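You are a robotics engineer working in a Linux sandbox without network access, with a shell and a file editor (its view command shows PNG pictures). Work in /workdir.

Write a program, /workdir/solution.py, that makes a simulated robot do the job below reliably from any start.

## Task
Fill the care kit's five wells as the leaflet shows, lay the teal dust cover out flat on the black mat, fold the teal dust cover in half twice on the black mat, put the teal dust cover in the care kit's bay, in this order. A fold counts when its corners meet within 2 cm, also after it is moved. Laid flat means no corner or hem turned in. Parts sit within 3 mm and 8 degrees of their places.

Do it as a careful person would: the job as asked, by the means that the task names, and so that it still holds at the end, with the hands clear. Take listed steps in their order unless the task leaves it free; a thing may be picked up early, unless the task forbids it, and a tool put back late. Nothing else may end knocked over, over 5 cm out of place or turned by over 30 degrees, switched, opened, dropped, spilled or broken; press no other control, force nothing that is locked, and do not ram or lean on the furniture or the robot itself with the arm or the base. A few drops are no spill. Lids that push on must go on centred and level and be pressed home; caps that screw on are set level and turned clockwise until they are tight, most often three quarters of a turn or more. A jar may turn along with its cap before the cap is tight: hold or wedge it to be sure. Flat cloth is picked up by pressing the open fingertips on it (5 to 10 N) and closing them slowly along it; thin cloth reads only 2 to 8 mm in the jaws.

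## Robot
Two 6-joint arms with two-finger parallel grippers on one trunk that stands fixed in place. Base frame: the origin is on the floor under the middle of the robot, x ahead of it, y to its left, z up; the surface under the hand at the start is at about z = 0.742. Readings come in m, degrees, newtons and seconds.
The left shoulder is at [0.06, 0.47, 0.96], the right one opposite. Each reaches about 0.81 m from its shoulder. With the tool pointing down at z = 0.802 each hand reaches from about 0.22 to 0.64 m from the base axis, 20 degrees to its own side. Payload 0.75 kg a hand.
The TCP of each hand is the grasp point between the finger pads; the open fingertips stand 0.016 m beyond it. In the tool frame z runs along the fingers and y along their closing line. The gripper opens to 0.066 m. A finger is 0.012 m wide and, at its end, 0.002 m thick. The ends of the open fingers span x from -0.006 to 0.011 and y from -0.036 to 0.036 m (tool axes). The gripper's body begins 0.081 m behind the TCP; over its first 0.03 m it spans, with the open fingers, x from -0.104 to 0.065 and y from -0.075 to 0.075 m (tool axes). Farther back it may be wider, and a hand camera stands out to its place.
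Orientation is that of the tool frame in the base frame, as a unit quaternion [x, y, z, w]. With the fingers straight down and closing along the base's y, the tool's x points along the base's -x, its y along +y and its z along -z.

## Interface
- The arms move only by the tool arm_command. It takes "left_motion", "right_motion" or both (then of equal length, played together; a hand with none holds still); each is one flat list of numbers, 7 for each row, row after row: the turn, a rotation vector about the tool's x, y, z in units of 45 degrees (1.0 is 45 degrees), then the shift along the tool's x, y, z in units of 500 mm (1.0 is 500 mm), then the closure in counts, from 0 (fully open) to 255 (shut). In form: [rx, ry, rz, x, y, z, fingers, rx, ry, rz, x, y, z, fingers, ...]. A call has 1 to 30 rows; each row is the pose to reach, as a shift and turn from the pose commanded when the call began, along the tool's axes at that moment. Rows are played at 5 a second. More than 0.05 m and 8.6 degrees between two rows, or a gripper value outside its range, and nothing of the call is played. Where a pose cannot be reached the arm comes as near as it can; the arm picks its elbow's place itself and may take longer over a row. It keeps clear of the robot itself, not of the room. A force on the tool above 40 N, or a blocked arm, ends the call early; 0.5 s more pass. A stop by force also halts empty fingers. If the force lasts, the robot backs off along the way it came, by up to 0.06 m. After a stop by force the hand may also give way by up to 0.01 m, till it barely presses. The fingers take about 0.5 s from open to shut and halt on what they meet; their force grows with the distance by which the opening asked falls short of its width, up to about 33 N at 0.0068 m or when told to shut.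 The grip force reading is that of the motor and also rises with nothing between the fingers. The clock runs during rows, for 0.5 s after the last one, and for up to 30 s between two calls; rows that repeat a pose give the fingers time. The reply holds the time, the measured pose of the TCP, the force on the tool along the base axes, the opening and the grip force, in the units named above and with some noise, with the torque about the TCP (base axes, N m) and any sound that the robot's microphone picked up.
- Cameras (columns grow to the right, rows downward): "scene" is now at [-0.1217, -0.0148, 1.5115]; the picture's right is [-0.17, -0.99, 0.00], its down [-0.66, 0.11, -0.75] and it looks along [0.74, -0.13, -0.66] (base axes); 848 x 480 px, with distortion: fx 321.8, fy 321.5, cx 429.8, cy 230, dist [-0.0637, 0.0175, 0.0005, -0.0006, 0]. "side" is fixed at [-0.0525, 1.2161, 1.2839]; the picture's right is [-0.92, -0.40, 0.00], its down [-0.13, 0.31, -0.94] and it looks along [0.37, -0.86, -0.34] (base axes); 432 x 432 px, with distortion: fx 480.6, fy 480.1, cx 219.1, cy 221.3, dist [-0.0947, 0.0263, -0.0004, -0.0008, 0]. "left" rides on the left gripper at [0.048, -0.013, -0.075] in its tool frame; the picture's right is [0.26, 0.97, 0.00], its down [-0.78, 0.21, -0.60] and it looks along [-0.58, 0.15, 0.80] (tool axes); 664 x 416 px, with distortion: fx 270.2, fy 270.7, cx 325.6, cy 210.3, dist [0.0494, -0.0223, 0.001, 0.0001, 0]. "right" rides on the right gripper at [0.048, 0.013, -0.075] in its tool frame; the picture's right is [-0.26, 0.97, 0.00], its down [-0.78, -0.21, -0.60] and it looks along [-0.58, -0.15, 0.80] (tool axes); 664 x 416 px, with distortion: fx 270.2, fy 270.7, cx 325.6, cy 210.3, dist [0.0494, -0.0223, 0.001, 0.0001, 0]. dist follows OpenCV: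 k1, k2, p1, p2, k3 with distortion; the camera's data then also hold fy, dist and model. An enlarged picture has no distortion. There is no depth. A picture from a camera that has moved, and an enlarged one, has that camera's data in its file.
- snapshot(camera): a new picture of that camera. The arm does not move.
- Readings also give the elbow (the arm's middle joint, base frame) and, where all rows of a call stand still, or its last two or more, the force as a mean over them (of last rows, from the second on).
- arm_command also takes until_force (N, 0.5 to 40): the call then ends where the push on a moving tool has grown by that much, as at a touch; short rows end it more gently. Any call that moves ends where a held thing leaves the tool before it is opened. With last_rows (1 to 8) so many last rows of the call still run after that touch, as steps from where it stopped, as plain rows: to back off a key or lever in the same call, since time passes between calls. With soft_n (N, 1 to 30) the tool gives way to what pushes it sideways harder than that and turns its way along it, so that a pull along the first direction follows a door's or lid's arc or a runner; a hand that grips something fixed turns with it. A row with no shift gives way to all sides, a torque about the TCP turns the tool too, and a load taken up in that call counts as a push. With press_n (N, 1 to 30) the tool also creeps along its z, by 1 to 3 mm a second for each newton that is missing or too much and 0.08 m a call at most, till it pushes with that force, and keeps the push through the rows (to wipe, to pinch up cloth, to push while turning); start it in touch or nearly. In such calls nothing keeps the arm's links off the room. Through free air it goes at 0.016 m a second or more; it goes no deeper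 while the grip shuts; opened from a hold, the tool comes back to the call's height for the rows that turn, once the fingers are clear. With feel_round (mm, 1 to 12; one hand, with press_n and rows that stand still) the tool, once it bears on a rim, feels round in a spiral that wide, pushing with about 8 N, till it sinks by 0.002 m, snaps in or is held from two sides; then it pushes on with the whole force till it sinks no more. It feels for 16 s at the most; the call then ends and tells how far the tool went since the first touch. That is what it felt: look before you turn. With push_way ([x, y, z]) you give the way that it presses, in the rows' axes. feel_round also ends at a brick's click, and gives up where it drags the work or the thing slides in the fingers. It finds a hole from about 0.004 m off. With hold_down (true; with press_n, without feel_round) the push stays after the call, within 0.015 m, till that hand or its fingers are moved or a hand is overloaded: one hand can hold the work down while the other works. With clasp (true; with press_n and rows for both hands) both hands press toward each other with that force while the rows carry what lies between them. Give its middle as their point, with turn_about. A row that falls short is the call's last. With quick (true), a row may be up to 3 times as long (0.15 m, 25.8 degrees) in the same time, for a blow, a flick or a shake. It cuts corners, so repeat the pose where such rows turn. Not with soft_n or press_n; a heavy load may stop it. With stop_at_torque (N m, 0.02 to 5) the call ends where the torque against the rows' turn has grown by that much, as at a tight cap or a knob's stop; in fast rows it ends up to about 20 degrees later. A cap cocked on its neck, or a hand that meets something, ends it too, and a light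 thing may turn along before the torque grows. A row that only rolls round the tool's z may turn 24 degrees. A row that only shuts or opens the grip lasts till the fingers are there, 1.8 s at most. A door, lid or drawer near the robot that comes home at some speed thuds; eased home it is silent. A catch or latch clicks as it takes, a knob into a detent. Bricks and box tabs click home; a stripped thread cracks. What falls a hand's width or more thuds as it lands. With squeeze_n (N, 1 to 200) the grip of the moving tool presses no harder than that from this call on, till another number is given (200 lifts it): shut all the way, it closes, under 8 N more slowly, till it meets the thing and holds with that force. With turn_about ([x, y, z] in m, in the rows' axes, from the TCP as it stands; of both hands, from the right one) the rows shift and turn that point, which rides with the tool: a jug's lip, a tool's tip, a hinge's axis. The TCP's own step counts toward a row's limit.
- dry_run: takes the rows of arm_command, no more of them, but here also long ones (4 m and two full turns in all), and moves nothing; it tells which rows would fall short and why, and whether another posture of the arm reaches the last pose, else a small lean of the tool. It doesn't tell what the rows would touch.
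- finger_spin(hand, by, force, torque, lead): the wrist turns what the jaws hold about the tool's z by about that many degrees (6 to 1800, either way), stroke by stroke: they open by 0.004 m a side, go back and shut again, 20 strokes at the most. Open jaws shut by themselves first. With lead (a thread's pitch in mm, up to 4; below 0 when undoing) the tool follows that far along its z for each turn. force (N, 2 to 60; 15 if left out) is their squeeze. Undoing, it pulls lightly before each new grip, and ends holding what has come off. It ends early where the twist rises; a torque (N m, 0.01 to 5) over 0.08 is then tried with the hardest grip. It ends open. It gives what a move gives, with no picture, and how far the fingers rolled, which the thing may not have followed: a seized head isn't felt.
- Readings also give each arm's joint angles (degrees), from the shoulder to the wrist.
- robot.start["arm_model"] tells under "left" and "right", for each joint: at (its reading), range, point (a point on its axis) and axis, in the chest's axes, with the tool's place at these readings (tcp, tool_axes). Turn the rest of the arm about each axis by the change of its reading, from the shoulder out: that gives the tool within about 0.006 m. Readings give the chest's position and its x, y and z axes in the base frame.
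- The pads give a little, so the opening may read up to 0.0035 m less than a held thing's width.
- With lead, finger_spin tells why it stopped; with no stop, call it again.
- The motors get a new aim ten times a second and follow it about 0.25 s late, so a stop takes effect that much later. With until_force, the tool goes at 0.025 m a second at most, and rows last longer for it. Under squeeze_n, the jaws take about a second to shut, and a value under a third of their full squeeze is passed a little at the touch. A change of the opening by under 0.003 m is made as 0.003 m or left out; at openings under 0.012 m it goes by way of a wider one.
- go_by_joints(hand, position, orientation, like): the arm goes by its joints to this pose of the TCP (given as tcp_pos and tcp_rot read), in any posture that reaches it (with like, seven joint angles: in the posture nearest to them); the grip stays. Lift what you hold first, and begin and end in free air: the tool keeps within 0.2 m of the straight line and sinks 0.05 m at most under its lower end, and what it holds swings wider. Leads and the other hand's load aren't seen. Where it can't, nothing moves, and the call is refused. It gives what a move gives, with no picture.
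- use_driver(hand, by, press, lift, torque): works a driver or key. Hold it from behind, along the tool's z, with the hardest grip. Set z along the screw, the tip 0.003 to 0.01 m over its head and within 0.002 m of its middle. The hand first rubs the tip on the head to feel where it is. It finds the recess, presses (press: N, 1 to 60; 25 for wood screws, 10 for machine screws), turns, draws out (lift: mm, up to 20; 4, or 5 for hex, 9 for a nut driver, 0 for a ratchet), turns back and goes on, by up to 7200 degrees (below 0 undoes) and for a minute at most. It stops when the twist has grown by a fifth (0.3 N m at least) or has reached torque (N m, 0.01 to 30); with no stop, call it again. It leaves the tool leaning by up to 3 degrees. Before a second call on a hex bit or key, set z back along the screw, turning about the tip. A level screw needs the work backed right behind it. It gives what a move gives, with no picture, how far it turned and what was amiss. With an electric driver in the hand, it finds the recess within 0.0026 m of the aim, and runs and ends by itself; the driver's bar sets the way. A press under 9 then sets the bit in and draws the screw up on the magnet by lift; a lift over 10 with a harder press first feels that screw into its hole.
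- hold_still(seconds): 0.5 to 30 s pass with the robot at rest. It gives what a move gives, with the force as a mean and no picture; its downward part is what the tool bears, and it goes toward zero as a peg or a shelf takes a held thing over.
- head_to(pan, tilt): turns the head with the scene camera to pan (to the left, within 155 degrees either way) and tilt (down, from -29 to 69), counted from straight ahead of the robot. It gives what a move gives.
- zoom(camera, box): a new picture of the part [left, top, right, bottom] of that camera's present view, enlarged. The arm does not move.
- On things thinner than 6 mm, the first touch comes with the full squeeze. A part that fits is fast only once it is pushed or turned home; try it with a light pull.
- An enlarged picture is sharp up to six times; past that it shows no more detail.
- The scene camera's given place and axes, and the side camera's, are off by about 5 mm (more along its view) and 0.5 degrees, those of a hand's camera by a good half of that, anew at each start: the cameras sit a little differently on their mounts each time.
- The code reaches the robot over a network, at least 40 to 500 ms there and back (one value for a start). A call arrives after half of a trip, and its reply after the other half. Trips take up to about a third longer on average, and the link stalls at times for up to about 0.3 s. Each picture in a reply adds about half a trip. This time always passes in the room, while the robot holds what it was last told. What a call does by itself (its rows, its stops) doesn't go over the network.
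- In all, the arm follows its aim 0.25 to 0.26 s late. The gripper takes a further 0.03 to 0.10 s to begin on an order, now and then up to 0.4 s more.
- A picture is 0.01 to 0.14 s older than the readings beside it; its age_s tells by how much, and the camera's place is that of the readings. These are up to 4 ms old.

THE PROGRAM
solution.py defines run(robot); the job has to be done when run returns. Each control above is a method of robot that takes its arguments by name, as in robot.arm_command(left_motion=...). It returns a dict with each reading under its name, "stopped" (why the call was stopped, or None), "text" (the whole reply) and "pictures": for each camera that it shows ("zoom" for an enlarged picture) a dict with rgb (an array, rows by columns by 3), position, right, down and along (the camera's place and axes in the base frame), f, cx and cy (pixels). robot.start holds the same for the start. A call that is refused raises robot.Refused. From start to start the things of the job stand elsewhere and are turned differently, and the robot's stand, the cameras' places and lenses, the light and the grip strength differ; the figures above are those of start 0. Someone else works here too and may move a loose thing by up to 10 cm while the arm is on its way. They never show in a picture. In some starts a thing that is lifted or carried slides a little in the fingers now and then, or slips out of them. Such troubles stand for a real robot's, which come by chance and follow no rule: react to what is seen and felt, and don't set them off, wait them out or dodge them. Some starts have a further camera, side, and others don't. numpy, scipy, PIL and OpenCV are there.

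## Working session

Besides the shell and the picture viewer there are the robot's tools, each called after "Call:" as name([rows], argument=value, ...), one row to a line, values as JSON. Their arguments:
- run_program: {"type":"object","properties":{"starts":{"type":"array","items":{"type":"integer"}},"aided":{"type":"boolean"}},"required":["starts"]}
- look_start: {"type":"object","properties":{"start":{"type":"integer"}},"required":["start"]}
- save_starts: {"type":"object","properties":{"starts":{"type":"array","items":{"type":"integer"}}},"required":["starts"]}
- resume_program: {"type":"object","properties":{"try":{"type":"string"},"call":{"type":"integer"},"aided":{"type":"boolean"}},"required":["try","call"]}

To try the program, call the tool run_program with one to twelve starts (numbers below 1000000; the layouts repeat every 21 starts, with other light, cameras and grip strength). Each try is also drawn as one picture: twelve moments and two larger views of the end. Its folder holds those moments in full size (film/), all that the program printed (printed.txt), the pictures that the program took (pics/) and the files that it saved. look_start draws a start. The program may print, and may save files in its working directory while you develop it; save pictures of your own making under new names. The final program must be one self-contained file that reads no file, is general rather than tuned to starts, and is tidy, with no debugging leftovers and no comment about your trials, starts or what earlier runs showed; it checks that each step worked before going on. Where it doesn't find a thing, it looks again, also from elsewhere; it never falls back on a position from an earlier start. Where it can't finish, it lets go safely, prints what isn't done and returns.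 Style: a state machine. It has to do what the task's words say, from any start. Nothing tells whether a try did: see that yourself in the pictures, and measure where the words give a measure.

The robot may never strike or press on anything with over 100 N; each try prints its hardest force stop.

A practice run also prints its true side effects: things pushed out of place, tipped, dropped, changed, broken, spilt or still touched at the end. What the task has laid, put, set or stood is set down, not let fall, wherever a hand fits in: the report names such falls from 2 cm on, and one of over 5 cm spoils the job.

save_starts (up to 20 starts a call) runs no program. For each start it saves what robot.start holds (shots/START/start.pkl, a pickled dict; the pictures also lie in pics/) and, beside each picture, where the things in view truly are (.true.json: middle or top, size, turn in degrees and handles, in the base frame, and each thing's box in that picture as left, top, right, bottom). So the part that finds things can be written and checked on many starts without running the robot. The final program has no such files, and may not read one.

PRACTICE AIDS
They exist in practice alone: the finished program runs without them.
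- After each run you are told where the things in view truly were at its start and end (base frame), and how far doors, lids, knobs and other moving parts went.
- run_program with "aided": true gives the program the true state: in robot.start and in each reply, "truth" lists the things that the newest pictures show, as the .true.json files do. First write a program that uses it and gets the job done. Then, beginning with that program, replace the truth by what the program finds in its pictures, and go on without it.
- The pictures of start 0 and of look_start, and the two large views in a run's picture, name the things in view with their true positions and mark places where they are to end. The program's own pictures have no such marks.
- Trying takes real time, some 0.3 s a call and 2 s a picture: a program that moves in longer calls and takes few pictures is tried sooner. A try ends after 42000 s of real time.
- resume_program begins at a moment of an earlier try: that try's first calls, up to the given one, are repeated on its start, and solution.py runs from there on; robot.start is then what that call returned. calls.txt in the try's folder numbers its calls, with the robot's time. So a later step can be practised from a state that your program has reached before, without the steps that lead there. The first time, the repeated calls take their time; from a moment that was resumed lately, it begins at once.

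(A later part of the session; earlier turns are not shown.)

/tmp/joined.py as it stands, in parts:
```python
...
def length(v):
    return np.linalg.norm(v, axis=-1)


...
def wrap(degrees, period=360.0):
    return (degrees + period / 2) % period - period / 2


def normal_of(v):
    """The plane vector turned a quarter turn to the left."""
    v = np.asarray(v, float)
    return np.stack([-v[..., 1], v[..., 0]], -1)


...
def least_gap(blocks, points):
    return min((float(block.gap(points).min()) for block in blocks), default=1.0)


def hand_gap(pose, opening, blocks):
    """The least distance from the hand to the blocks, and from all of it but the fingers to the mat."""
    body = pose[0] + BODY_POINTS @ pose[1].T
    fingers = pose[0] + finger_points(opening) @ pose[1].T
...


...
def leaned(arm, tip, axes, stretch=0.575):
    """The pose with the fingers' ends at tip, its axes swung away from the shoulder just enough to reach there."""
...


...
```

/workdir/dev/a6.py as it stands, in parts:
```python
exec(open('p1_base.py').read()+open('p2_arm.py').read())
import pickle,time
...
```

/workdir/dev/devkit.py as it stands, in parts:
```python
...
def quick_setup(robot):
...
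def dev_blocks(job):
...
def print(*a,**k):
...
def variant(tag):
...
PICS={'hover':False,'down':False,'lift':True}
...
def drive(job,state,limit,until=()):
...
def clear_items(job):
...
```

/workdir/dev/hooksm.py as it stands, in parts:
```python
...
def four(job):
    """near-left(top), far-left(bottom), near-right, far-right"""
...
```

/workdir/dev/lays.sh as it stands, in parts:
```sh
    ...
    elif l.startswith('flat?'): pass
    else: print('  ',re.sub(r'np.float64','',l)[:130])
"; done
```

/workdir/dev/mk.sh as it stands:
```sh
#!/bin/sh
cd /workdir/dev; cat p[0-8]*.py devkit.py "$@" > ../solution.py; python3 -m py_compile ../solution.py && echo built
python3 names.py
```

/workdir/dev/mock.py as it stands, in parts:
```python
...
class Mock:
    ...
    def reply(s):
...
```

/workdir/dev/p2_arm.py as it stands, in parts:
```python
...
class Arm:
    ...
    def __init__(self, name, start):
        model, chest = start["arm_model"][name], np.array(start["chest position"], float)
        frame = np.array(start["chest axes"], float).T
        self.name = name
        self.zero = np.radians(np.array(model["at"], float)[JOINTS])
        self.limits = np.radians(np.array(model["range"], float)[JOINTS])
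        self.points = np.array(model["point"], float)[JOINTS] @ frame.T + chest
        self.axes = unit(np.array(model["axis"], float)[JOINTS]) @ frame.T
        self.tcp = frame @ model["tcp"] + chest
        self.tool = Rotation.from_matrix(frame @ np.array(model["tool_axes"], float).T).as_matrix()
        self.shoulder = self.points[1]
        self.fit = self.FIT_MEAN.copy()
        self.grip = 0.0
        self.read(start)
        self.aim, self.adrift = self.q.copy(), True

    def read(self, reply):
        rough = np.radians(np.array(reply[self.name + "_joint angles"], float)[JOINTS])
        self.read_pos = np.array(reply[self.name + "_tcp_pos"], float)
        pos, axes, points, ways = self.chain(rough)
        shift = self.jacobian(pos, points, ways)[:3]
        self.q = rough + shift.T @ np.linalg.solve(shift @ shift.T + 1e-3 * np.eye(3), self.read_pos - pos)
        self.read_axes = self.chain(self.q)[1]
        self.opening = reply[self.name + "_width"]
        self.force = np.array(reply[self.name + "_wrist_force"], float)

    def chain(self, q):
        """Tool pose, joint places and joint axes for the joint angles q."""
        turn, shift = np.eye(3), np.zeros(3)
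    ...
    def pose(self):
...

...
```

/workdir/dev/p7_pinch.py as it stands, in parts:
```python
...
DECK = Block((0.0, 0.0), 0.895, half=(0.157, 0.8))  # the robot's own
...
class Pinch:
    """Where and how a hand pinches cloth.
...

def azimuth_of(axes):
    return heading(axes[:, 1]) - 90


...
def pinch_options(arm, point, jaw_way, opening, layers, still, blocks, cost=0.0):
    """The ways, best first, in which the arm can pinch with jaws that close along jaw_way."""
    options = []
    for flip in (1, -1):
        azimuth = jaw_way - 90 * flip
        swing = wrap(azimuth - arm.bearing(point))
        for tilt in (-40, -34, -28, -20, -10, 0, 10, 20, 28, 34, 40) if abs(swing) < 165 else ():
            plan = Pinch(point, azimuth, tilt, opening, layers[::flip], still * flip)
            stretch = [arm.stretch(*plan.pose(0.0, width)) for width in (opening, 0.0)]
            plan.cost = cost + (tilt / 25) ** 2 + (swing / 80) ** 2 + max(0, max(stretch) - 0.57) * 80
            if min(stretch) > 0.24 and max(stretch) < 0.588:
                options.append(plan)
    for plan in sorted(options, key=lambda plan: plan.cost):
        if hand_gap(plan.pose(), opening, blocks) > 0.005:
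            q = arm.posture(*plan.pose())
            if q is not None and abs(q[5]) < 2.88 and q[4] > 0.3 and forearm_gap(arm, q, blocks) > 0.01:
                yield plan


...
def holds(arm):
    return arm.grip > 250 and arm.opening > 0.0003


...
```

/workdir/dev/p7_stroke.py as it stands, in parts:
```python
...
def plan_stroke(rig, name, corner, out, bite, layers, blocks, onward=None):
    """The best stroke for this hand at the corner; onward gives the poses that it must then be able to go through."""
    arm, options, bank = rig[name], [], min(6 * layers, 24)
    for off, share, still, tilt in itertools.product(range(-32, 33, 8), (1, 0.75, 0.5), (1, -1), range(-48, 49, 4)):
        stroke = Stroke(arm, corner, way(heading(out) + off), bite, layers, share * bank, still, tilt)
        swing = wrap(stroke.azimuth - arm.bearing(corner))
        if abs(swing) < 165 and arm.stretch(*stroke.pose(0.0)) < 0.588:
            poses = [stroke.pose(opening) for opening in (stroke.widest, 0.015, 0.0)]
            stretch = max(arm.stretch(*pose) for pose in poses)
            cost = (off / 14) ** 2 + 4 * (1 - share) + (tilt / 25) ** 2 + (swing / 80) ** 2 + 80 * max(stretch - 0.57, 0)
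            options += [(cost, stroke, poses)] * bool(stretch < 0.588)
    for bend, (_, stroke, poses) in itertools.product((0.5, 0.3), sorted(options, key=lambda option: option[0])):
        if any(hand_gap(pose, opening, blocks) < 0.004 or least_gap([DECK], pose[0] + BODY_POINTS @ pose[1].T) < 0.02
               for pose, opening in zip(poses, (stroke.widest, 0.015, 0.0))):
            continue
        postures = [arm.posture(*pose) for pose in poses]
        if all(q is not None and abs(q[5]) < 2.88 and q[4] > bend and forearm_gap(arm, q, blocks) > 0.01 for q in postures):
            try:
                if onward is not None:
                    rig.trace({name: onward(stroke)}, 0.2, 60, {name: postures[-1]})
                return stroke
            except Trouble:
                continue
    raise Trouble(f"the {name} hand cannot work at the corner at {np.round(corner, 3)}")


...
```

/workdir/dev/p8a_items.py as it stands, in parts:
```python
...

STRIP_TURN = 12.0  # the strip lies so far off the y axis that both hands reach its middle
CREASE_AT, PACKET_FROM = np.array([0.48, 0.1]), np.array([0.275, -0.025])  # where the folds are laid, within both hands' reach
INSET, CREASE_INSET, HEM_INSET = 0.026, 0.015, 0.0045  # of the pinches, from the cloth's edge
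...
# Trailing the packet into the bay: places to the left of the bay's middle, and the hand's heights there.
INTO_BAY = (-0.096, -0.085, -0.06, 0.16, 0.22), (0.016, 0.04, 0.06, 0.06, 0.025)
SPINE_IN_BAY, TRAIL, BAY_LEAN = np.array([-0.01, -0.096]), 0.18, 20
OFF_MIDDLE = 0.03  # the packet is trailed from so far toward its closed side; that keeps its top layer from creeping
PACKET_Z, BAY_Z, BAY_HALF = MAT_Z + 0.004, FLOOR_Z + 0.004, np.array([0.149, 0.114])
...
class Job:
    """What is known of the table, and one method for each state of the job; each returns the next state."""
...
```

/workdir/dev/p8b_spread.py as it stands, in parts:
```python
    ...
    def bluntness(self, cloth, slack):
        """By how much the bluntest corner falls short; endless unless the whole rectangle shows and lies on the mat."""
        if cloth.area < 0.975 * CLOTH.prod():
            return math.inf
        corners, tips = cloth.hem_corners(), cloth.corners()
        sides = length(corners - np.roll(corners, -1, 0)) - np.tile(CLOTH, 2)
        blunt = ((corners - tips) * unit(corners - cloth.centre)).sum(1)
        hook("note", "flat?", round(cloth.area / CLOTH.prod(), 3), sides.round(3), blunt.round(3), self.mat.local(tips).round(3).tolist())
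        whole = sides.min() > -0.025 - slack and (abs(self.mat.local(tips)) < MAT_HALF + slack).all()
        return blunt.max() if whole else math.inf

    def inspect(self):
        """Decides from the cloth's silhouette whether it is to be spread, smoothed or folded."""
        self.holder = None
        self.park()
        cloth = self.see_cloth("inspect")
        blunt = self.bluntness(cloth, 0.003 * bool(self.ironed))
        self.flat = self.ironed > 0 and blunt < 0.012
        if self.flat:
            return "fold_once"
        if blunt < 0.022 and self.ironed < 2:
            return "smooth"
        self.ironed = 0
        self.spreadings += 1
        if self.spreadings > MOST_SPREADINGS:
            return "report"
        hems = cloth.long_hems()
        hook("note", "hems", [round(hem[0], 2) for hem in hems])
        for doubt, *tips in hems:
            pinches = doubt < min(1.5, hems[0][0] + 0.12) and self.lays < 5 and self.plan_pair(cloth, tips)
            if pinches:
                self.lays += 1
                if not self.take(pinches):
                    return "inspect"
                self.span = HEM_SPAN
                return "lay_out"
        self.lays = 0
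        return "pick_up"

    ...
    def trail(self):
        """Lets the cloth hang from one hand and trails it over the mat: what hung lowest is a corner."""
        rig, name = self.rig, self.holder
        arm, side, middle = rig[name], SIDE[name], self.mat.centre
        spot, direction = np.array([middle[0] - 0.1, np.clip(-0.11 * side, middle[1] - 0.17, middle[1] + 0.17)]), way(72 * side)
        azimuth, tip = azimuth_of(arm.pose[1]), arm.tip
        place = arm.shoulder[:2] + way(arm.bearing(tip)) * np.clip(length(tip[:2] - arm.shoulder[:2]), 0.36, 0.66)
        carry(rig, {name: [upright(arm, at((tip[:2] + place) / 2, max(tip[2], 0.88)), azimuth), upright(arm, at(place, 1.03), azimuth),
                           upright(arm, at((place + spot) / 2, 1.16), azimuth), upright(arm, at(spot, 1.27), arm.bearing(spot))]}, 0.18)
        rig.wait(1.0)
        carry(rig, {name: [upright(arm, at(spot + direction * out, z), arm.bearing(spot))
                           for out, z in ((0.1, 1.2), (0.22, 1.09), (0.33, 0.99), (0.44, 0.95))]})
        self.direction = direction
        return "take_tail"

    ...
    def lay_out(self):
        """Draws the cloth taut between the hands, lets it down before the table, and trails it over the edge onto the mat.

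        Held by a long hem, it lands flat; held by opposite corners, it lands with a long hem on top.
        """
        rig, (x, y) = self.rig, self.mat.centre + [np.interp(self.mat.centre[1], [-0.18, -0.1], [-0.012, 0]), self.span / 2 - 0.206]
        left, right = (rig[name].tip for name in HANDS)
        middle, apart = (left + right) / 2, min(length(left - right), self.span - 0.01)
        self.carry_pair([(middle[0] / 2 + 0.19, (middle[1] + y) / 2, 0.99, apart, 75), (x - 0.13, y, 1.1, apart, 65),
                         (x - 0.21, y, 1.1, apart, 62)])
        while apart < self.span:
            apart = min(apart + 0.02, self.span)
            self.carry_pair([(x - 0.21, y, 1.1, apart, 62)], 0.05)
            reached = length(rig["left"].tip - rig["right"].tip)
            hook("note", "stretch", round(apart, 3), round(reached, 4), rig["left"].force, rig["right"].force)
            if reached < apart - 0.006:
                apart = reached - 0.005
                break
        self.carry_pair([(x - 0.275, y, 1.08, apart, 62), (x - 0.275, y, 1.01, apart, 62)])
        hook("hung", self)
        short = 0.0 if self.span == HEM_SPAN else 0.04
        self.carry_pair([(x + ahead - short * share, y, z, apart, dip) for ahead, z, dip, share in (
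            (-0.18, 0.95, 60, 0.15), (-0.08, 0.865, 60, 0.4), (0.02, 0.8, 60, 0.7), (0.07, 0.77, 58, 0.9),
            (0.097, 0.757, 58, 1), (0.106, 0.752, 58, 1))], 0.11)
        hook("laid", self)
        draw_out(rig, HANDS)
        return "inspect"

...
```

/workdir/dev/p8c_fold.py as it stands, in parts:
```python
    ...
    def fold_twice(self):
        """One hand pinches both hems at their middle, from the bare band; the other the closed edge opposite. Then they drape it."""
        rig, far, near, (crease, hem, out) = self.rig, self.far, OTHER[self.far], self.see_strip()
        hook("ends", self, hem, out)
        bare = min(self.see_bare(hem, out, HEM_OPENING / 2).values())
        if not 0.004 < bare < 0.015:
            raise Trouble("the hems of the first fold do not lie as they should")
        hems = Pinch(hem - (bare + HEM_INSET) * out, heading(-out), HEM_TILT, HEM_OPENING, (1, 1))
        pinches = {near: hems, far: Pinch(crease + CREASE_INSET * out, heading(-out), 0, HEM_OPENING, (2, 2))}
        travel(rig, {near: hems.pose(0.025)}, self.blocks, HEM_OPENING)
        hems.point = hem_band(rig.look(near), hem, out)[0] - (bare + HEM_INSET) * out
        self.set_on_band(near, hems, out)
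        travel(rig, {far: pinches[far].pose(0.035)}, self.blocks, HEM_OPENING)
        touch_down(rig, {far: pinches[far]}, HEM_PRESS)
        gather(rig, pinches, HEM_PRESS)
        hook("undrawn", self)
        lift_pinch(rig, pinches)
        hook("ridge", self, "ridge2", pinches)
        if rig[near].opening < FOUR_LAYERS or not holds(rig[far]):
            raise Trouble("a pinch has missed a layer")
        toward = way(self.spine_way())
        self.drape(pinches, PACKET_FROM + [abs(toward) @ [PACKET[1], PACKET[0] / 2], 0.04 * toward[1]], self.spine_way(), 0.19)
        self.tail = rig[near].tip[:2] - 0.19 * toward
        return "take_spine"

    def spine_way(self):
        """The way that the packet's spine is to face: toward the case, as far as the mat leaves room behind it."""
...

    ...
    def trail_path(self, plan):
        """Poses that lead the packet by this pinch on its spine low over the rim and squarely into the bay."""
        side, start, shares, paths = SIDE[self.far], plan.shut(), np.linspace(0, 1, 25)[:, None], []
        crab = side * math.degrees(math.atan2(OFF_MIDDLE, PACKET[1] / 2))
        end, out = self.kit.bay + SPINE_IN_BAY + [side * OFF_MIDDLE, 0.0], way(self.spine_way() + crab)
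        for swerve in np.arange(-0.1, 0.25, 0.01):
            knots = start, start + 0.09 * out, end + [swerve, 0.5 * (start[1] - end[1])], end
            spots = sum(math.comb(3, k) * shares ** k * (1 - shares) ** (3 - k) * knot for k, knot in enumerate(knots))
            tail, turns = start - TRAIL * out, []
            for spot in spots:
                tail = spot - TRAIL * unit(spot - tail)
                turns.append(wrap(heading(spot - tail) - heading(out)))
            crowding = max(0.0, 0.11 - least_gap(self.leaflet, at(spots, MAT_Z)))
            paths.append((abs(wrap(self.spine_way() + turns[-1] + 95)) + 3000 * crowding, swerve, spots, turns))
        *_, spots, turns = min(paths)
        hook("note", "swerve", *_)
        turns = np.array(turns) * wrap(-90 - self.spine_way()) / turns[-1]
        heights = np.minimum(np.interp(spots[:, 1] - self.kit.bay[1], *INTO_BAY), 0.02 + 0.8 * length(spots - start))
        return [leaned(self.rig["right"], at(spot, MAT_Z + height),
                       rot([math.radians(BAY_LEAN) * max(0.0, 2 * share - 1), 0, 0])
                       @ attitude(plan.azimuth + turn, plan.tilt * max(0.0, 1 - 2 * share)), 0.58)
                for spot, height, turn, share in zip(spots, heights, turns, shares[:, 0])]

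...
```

```bash
cd /workdir/dev; f=../runs/134_start15/out.txt; n=$(grep -n "STATE pick_up" $f | head -1 | cut -d: -f1); sed -n "$n,$((n+24))p" $f | sed 's/  */ /g; s/np.float64//g' | cut -c1-150; for d in ../runs/12[123]_* ../runs/134_*; do grep -h "^F \(ridge2\|hanging2\|mat\)" $d/out.txt | sed 's/.*\] \[/[/; s/.*GAP/GAP/; s/top.*//' | paste -sd' ' | sed "s/^/$(basename $d) /"; done | grep GAP | sed 's/start//' | paste -sd'|' | cut -c1-3200
```

```text
== STATE pick_up 167 t 296 11:41:18
== STATE trail 172 t 318 11:41:53
== STATE take_tail 175 t 330 11:42:26
SEE tail 176 open 0.30 top 0.970 [[0.406, -0.029, 0.747], [0.449, 0.031, 0.743], [0.468, -0.108, 0.77], [0.51, -0.318, 0.97]] sides [0.074 0.143 0.293
 tail Tip(point=array([0.5089, 0.0535]), inward=array([-0.1109, -0.9938]), angle=(105.65494952374299), clutter=0.017759021371603012) reach 0.417743764
== STATE lay_out 181 t 350 11:44:17
 stretch 0.408 0.4086 [10.6 -2.4 6.2] [ 9.4 15.2 8.3]
 stretch 0.428 0.4285 [ 8.3 -2.4 2.3] [ 9.2 14.5 8.7]
 stretch 0.448 0.447 [ 7.3 -3.6 2.4] [ 9.2 15.7 8.1]
 stretch 0.468 0.4635 [ 7.4 -5.6 3.6] [ 8.5 19.1 6.1]
 [stopped] 187 stopped in row 2 (right hand): the held thing left the tool; the commanded pose is now the measured one
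 stretch 0.485 0.4835 [8.4 1.1 5.9] [-0.7 -2.2 -4.9]
HUNG open 0.09 top 1.028 [[0.189, 0.432, 0.936], [0.209, 0.445, 0.846], [0.252, 0.37, 0.588], [0.2, 0.321, 0.594]] sides [0.093 0.272 0.072 0.36 ] dia
LAID [([-42.0, 59.0, -10.0], 2.6), ([-40.0, -542.0, -8.0], 0.8)]
== STATE inspect 193 t 375 11:46:31
SEE inspect 199 open 0.32 top 0.773 [[0.503, 0.46, 0.741], [0.394, 0.466, 0.749], [0.255, 0.46, 0.613], [0.218, 0.337, 0.621]] sides [0.109 0.195 0.12
 hems [(2.46)]
== STATE pick_up 199 t 387 11:46:44
 [reply] 201 left hand out of reach, approached as far as the arm can: row 19 (row 19: the arm would meet the robot's body; short by 0.013 m and 0.0 d
 [reply] 204 left hand out of reach, approached as far as the arm can: row 6 (row 6: the arm would meet the robot's body; short by 0.014 m and 0.0 deg
 [reply] 207 left hand out of reach, approached as far as the arm can: row 6 (row 6: the arm would meet the robot's body; short by 0.013 m and 0.0 deg
F TROUBLE pick_up the hand was stopped on its way: out of reach
== STATE leave_cloth 207 t 406 11:46:57
== STATE unfold 209 t 410 11:47:00
SEE unfold 214 open 0.32 top 0.773 [[0.503, 0.46, 0.741], [0.394, 0.466, 0.749], [0.255, 0.46, 0.613], [0.218, 0.337, 0.621]] sides [0.109 0.195 0.129
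121_0 [1.9, 2.9] [1.9, 3.2] GAP 22 plan 22 |121_1 [2.9, 0.0] [1.9, 3.4] [1.9, 3.1] GAP 18 plan 17 |121_10 [2.0, 2.7] [2.0, 2.7] GAP 38 plan 36  [2.0, 3.7] [1.7, 3.7] GAP 47 plan 45 |121_13 [2.1, 2.6] [2.1, 2.3] GAP 19 plan 13  [2.3, 3.4] [2.3, 3.4] GAP 25 plan 14 |121_15 [2.1, 3.9] [2.1, 3.4] GAP 15 plan 14  [2.3, 3.4] [2.3, 3.4] GAP 27 plan 19 |121_3 [2.1, 3.2] [2.1, 3.2] GAP 55 plan 55 |121_4 [1.9, 2.7] [1.9, 2.4] GAP 44 plan 42  [1.9, 3.0] [1.9, 3.0] GAP 28 plan 27 |121_5 [1.8, 3.5] [1.8, 3.2] GAP 13 plan 13 |121_6 [1.8, 3.2] [1.8, 3.1] GAP 34 plan 34  [2.2, 2.8] [2.2, 2.8] GAP 53 plan 51 |121_8 [2.2, 3.7] [2.2, 3.7] GAP 34 plan 31 |121_9 [2.5, 3.2] [2.5, 3.2] GAP 18 plan 13 |122_0 [1.5, 3.2] [1.5, 2.9] GAP 60 plan 58 |122_10 [2.0, 3.7] [2.0, 3.1] GAP 13 plan 13 |122_13 [2.3, 3.9] [2.3, 3.6] GAP 8 plan 6 |122_15 [2.1, 3.9] [2.1, 3.6] GAP 11 plan 10 |122_16 [1.9, 3.2] [1.9, 3.2] GAP 14 plan 14 |122_17 [2.2, 2.2] [2.2, 2.2] GAP 47 plan 47 |122_18 [2.4, 2.1] [2.4, 2.1] GAP 26 plan 26 |122_3 [1.8, 3.0] [1.8, 3.0] GAP 18 plan 9 |122_6 [1.8, 3.7] [2.0, 3.7] GAP 12 plan 8 |122_9 [1.8, 3.6] [2.2, 3.2] GAP 9 plan 6 |123_0 [2.9, 3.2] [2.1, 2.9] GAP 24 plan 18 |123_1 [2.2, 3.4] [2.2, 3.1] GAP 7 plan 5 |123_10 [2.0, 3.1] [1.7, 3.1] GAP 10 plan 8 |123_13 [1.8, 2.3] [1.8, 3.6] [1.8, 3.4] GAP 25 plan 22 |123_15 [4.4, 3.9] [2.6, 3.9] GAP 10 plan 5 |123_3 [1.8, 3.2] [1.8, 3.2] GAP 16 plan 16 |123_4 [1.9, 3.0] [1.9, 3.0] GAP 12 plan 11 |123_5 [1.8, 3.8] [1.8, 3.8] GAP 15 plan 14 |123_6 [1.9, 2.0] [4.7, 3.0] [1.9, 3.0] GAP 14 plan 6 |123_7 [2.8, 3.4] [2.2, 3.2] GAP 8 plan 8 |123_8 [1.9, 3.7] [1.9, 3.7] GAP 15 plan 15 |123_9 [1.8, 3.6] [1.8, 3.2] GAP 13 plan 9 |134_0 [2.1, 3.8] [2.1, 3.6] GAP 16 plan 13  [2.3, 2.7] [2.3, 2.7] GAP 13 plan 12 |134_1 [1.9, 2.9] [1.9, 2.9] GAP 37 plan 36 |134_10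 [1.7, 3.4] [1.7, 3.1] GAP 10 plan 9 |134_11 [2.0, 3.2] [2.0, 3.2] GAP 15 plan 14  [2.0, 4.1] [2.0, 3.8] GAP 9 plan 7 |134_15 [2.1, 3.6] [2.1, 3.4] GAP 15 plan 14 |134_2 [2.7, 3.7] [2.5, 3.5] GAP 17 plan 15 |134_3 [3.9, 3.7] [2.1, 3.5] GAP 36 plan 36 |134_4 [1.9, 3.2] [1.9, 3.0] GAP 21 plan 11 |134_5 [1.8, 4.6] [1.8, 4.2] GAP 21 plan 13  [1.8, 3.8] [1.8, 3.8] GAP 23 plan 18 |134_6 [3.1, 3.2] [1.9, 3.0] GAP 8 plan 7 |134_8 [2.2, 3.7] [2.2, 3.7] GAP 14 plan 13 
```

```bash
cd /workdir/dev; grep -h stretch ../runs/134_*/out.txt ../runs/123_*/out.txt | awk '{d=($2-$3)*1000; b=int(d+100.5)-100; if(b>8)b=8; h[b]++} END{for(k in h) printf "%s:%s ",k,h[k]; print ""}'; python3 - <<'E'
s=open('p2_arm.py').read()
s=s.replace('''        self.grip = 0.0
        self.read(start)''','''        self.grip, self.bereft = 0.0, False
        self.read(start)''')
s=s.replace('''        self.force = np.array(reply[self.name + "_wrist_force"], float)
''','''        self.force = np.array(reply[self.name + "_wrist_force"], float)
        told = f"({self.name} hand): the held thing left" in (reply.get("stopped") or "")
        self.bereft = (self.bereft or told) and self.opening < 0.0012  # jaws that lose thin cloth may stay ajar
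''')
open('p2_arm.py','w').write(s)
s=open('p7_pinch.py').read()
s=s.replace("arm.opening > 0.0003\n","arm.opening > 0.0003 and not arm.bereft\n")
s=s.replace("        if hand_gap(plan.pose(), opening, blocks) > 0.005:","        if hand_gap(plan.pose(), opening, blocks) > 0.005 and deck_gap(plan.pose()) > 0.012:")
s=s.replace('''def azimuth_of(axes):''','''def deck_gap(pose):
    return least_gap([DECK], pose[0] + BODY_POINTS @ pose[1].T)


def azimuth_of(axes):''')
open('p7_pinch.py','w').write(s)
s=open('p7_stroke.py').read()
s=s.replace("least_gap([DECK], pose[0] + BODY_POINTS @ pose[1].T) < 0.02","deck_gap(pose) < 0.02")
open('p7_stroke.py','w').write(s)
s=open('p8b_spread.py').read()
s=s.replace("        whole = sides.min() > -0.025 - slack and (abs","        whole = (sides > -SHORTFALLS - slack).all() and (abs")
s=s.replace("        self.flat = self.ironed > 0 and blunt < 0.012","        self.flat = blunt < (-math.inf, 0.012, 0.016)[self.ironed]")
s=s.replace("middle[1] - 0.17, middle[1] + 0.17)]), way","middle[1] - 0.17, middle[1] + 0.25)]), way")
s=s.replace("reached < apart - 0.006","reached < apart - 0.004")
open('p8b_spread.py','w').write(s)
s=open('p8a_items.py').read()
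s=s.replace("STRIP_TURN = 12.0","SHORTFALLS = np.array([0.005, 0.025, 0.005, 0.012])  # allowed in the flat cloth's left, far, right and near hem\nSTRIP_TURN = 12.0")
s=s.replace("OFF_MIDDLE = 0.03","LEAD, SKEW, STEER, OVER = 0, 0.0, 95, 0.014\nOFF_MIDDLE = 0.03")
s=s.replace("INTO_BAY = (-0.096, -0.085, -0.06, 0.16, 0.22), (0.016, 0.04, 0.06, 0.06, 0.025)","INTO_BAY = (-0.1, -0.04, 0.17, 0.28), (0.046, 0.07, 0.075, 0.03)")
open('p8a_items.py','w').write(s)
s=open('p8c_fold.py').read()
s=s.replace("far: Pinch(crease + CREASE_INSET * out, heading","far: Pinch(crease + CREASE_INSET * out - SKEW * normal_of(out), heading")
s=s.replace("[side * OFF_MIDDLE, 0.0], way","[side * OFF_MIDDLE, -OVER], way").replace("turns[-1] + 95)","turns[-1] + STEER)")
s=s.replace("wrap(-90 - self.spine_way()) / turns[-1]\n","wrap(-90 - self.spine_way()) / turns[-1] - LEAD * np.interp(shares[:, 0], [0, 0.15, 0.75, 1], [0, 1, 1, 0])\n")
s=s.replace('''        return [leaned(self.rig["right"], at(spot, MAT_Z + height),''','''        steps = list(zip(spots, heights, turns, shares[:, 0])) + [(end + [0, OVER], height, turns[-1], 1) for height in (0.038, 0.016)]
        return [leaned(self.rig["right"], at(spot, MAT_Z + height),''').replace("for spot, height, turn, share in zip(spots, heights, turns, shares[:, 0])]","for spot, height, turn, share in steps]")
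open('p8c_fold.py','w').write(s)
E
cat > exp65.py <<'E'
_cf=Job.check_fold
def cf(job):
    _cf(job); C=four(job); return 'stow' if length(C[:,None]-C[None]).max()<.045 else 'end'
Job.check_fold=cf
def run(robot):
    global JOB,OFF_MIDDLE,LEAD,SKEW,STEER,OVER
    spy,job,rig=quick_setup(robot); JOB=job; PICS.clear()
    job.blocks=dev_blocks(job); job.leaflet=job.blocks[6:]; clear_items(job)
    if job.mat.centre[1]<0: OFF_MIDDLE,LEAD=((.03,-15),(.015,-25),(0,-25))[variant('e65')%3]; SKEW=.003
    else: OFF_MIDDLE,STEER,OVER=.01,92,.005
    print('F VARIANT',OFF_MIDDLE,LEAD,SKEW,STEER)
    drive(job,'inspect',330,('unfold','next_item'))
E
for v in "0.03,-15" "0,-25"; do python3 mock52.py "[2,4]" "Job.see_corners=lambda *a:0; Job.check_stowed=lambda s:None; OFF_MIDDLE,LEAD=$v" | grep "TROUBLE\|Error\|stow " | cut -c1-200; done;  python3 mock52.py "[0,1]" "Job.see_corners=lambda *a:0; Job.check_stowed=lambda s:None; OFF_MIDDLE=.01" | grep "TROUBLE\|Error\|stow " | cut -c1-200; ./mk.sh hooksm.py exp65.py
cat > st.py <<'E'
import sys,glob,re,numpy as np
for d in [d for r in sys.argv[1:] for d in sorted(glob.glob('/workdir/runs/%s_*'%r),key=lambda d:int(d.split('start')[1]))]:
    s=int(d.split('start')[1]); o=[0,1,3,2] if s%21 in(0,1,6,8,9,13,15,17,19) else [2,3,1,0]; v=''; R={}
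    for l in open(d+'/out.txt'):
        if l.startswith('F VARIANT'): v=l[10:].strip()
        m=re.match(r'F (mat|regripped|bay) +(\[\[.*?\]\]) GAP (\d+) plan (\d+) top (\d+)(.*)',l)
        if m:
            R[m[1]]=np.array(eval(m[2]))[o]; f=lambda a:' '.join('%3d'%x for x in a)
            if m[1]=='mat': g=m[3]+'/'+m[4]
            if m[1]=='bay': print('%2d %-20s mat %5s al %s ac %s | d al %s ac %s | z %s bay %s/%s top %s%s'%(s,v,g,f(R['mat'][:,0]),f(R['mat'][:,1]),f((R['bay']-R['mat'])[:,0]),f((R['bay']-R['mat'])[:,1]),f(R['bay'][[0,3],2]),m[3],m[4],m[5],m[6].replace('from bay ','')))
E
python3 st.py 123 134
```

```text
7:5 0:70 4:31 5:12 -1:19 8:16 3:26 -3:1 6:9 -2:3 2:52 1:97 
   stow t160 g-8 b100 l str 0.411 q5 1.52 ln 0 r str 0.579 q5 0.71 ln 35
   stow t157 g10 b100 l str 0.409 q5 1.55 ln 0 r str 0.578 q5 0.64 ln 29
   stow t161 g-9 b100 l str 0.411 q5 1.52 ln 0 r str 0.578 q5 0.74 ln 35
   stow t158 g7 b100 l str 0.409 q5 1.55 ln 0 r str 0.578 q5 0.70 ln 29
   stow t155 g22 b100 l str 0.408 q5 1.55 ln 0 r str 0.580 q5 0.35 ln 35
   stow t154 g13 b100 l str 0.412 q5 1.57 ln 0 r str 0.580 q5 0.23 ln 40
built
undefined []
 0                      mat 24/18 al  -1  -4   4   1 ac  -3  -6  10  -1 | d al   7   2  -7  -2 ac   1   1  -6   4 | z  13   3 bay 14/11 top 36 [-105, 65]
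 1                      mat   7/5 al   0  -2  -1   3 ac   1  -2   2  -1 | d al   7  -1  -3  -2 ac  -1   1   0   1 | z  10   3 bay 12/10 top 32 [-106, 71]
 3                      mat 16/16 al  -2  -5  -2   9 ac   0  -4   1   3 | d al  21  -4  -6 -11 ac  11  -9  -1   0 | z   9   3 bay 38/38 top 21 [65, 103]
 4                      mat 12/11 al   2  -3  -5   6 ac   0   5  -2  -2 | d al  13  -3  -2  -9 ac   5  -5  -1   1 | z   9   3 bay 23/23 top 24 [46, 102]
 5                      mat 15/14 al   3  -4  -6   7 ac   3   5  -4  -4 | d al  12  -4  -1  -8 ac   2  -6   1   4 | z  10   3 bay 24/24 top 30 [44, 99]
 6                      mat  14/6 al   1  -3   0   2 ac   0  -2   2   1 | d al  19  -1  -8  -9 ac  -8   1   2   5 | z  10   6 bay 31/30 top 45 [-115, 62]
 7                      mat   8/8 al   0  -2  -1   4 ac  -1   4  -2  -1 | d al  10  -4  -2  -4 ac   1  -4   1   3 | z   9   3 bay 16/16 top 28 [54, 99]
 8                      mat 15/15 al   4  -5  -2   3 ac  -4  -7   6   5 | d al   8   1  -4  -5 ac   1   0  -1   1 | z   6   3 bay 19/19 top 31 [-101, 74]
 9                      mat  13/9 al   3  -4  -3   4 ac   1   2   1  -4 | d al   9  -1  -2  -5 ac  -1  -1   0   3 | z  16   4 bay 20/17 top 33 [-97, 81]
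10                      mat  10/8 al   2  -3  -3   4 ac  -1   3  -2  -1 | d al  17  -4  -4  -8 ac   4  -5   1   2 | z  11   3 bay 27/26 top 34 [53, 100]
13                      mat 25/22 al   9  -5  -4   0 ac  -7  -8  11   4 | d al   9   3  -5  -7 ac   0   0  -2   1 | z  13   3 bay 32/31 top 46 [-96, 56]
15                      mat  10/5 al   2  -3  -1   2 ac   0  -2   2   0 | d al   5  -1  -2  -2 ac   0   0   1   0 | z  12   3 bay 13/11 top 37 [-94, 78]
 0                      mat 16/13 al   4  -1  -3   0 ac   0  -7   1   6 | d al   7  -1  -3  -3 ac  -2   2   0   1 | z  18   3 bay 22/16 top 40 [-109, 69]
 0                      mat 13/12 al   0   1   0   0 ac   8   0  -5  -2 | d al  10  -4  -4  -3 ac  -6   3   3   0 | z  11   5 bay 16/16 top 29 [-77, 91]
 2                      mat 17/15 al  -3  -3  -2   8 ac  -5  -3   2   5 | d al   7   3  -1  -9 ac  -7  -5   6   8 | z  11   3 bay 27/25 top 28 [44, 108]
 6                      mat   8/7 al   1  -2  -2   4 ac   3  -3   2  -1 | d al  13  -3  -3  -8 ac -11  -5  -8  24 | z   8   3 bay 35/35 top 36 [-78, 96]
 8                      mat 14/13 al   1  -2  -2   4 ac   0  -7   2   5 | d al  14  -3  -4  -8 ac  -8  -3 -10  20 | z   7   3 bay 39/39 top 39 [-73, 99]
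10                      mat  10/9 al   1  -2  -2   3 ac  -1   5  -2  -2 | d al   5   0  -1  -4 ac  -3  -8   4   7 | z  17   8 bay 15/11 top 25 [46, 105]
11                      mat 15/14 al   0  -5  -3   8 ac  -3  -2   1   4 | d al  12   0  -3  -9 ac  -5  -5   4   7 | z   9   3 bay 23/22 top 30 [40, 104]
11                      mat   9/7 al   2  -3  -2   4 ac   1   0  -1   0 | d al   9  -2  -2  -6 ac -11  -8   8  10 | z  10   3 bay 24/23 top 28 [50, 101]
15                      mat 15/14 al   0   2  -5   3 ac  -1   8  -5  -3 | d al  10  -4   0  -7 ac  -1   3   0   0 | z  13   9 bay 19/18 top 36 [-96, 81]
```

```bash
cd /workdir/dev; ls; wc -l p*.py; cat exp65.py; grep -n "0.004\|\.004" p8b_spread.py | head -20
```

```text
004_start0.pkl
004_start3.pkl
a1.py
a2.py
a3.py
a4.py
a5.py
a6.py
a7.py
an86.py
an86b.py
b1.py
b10.py
b11.py
b12.py
b13.py
b14.py
b2.py
b3.py
b4.py
b5.py
b6.py
b7.py
b8.py
b9.py
cache
corners.py
crop.py
cur.py
devkit.py
drawc.py
dry.py
e1.py
e2.py
e3.py
e4.py
e5.py
e6.py
e7.py
edge0.py
exp1.py
exp10.py
exp11.py
exp12.py
exp13.py
exp14.py
exp15.py
exp16.py
exp17.py
exp18.py
exp19.py
exp2.py
exp20.py
exp21.py
exp22.py
exp23.py
exp24.py
exp25.py
exp26.py
exp27.py
exp28.py
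exp29.py
exp3.py
exp30.py
exp31.py
exp32.py
exp33.py
exp34.py
exp35.py
exp36.py
exp37.py
exp38.py
exp39.py
exp4.py
exp40.py
exp41.py
exp42.py
exp43.py
exp44.py
exp45.py
exp47.py
exp48.py
exp49.py
exp5.py
exp51.py
exp52.py
exp53.py
exp54.py
exp55.py
exp56.py
exp57.py
exp58.py
exp59.py
exp6.py
exp60.py
exp61.py
exp62.py
exp63.py
exp64.py
exp65.py
exp7.py
exp8.py
exp9.py
expa.py
expq.py
final.py
flat.py
hem1.py
hooksm.py
hooksx.py
insp.py
jl.py
jl2.py
kin0.py
last.sh
lays.sh
lays2.py
lib0.py
mk.sh
mock.py
mock10.py
mock13.py
mock15.py
mock23.py
mock32.py
mock34.py
mock39.py
mock40.py
mock45.py
mock47.py
mock48.py
mock50.py
mock51.py
mock52.py
mock53.py
mock8.py
mock9.py
mockq.py
names.py
off.py
old
old_p7_083.txt
old_p7_085.txt
old_p7_Q.txt
old_p7_V10.txt
old_p7_X.txt
old_p7s_Q.txt
old_p8_083.txt
old_p8_085.txt
old_p8_Q.txt
old_p8_Q2.txt
old_p8_X.txt
old_p8_jib.txt
old_p8c_MM1.txt
old_p8c_MM4.txt
old_p8c_V10.txt
old_p8c_V12.txt
old_p8c_V13.txt
old_p8c_V9.txt
old_p8c_V9b.txt
old_p8c_X2.txt
old_p8c_X3.txt
p1_base.py
p2_arm.py
p3_survey.py
p4_plan.py
p5_items.py
p6_cloth.py
p7_moves.py
p7_pinch.py
p7_stroke.py
p8a_items.py
p8b.txt
p8b_spread.py
p8c_fold.py
pk.py
post.sh
run10.py
run8.py
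run9.py
seq.sh
sq.py
st.py
t.py
t1.py
t2.py
t3.py
t4.py
t5.py
t6.py
t7.py
t8.py
t9.py
view.py
vis0.py
   168 p1_base.py
   340 p2_arm.py
   181 p3_survey.py
   139 p4_plan.py
   238 p5_items.py
   210 p6_cloth.py
   119 p7_moves.py
   241 p7_pinch.py
    75 p7_stroke.py
   373 p8a_items.py
   183 p8b_spread.py
   380 p8c_fold.py
    12 pk.py
  2659 total
_cf=Job.check_fold
def cf(job):
    _cf(job); C=four(job); return 'stow' if length(C[:,None]-C[None]).max()<.045 else 'end'
Job.check_fold=cf
def run(robot):
    global JOB,OFF_MIDDLE,LEAD,SKEW,STEER,OVER
    spy,job,rig=quick_setup(robot); JOB=job; PICS.clear()
    job.blocks=dev_blocks(job); job.leaflet=job.blocks[6:]; clear_items(job)
    if job.mat.centre[1]<0: OFF_MIDDLE,LEAD=((.03,-15),(.015,-25),(0,-25))[variant('e65')%3]; SKEW=.003
    else: OFF_MIDDLE,STEER,OVER=.01,92,.005
    print('F VARIANT',OFF_MIDDLE,LEAD,SKEW,STEER)
    drive(job,'inspect',330,('unfold','next_item'))
162:            if reached < apart - 0.004:
```

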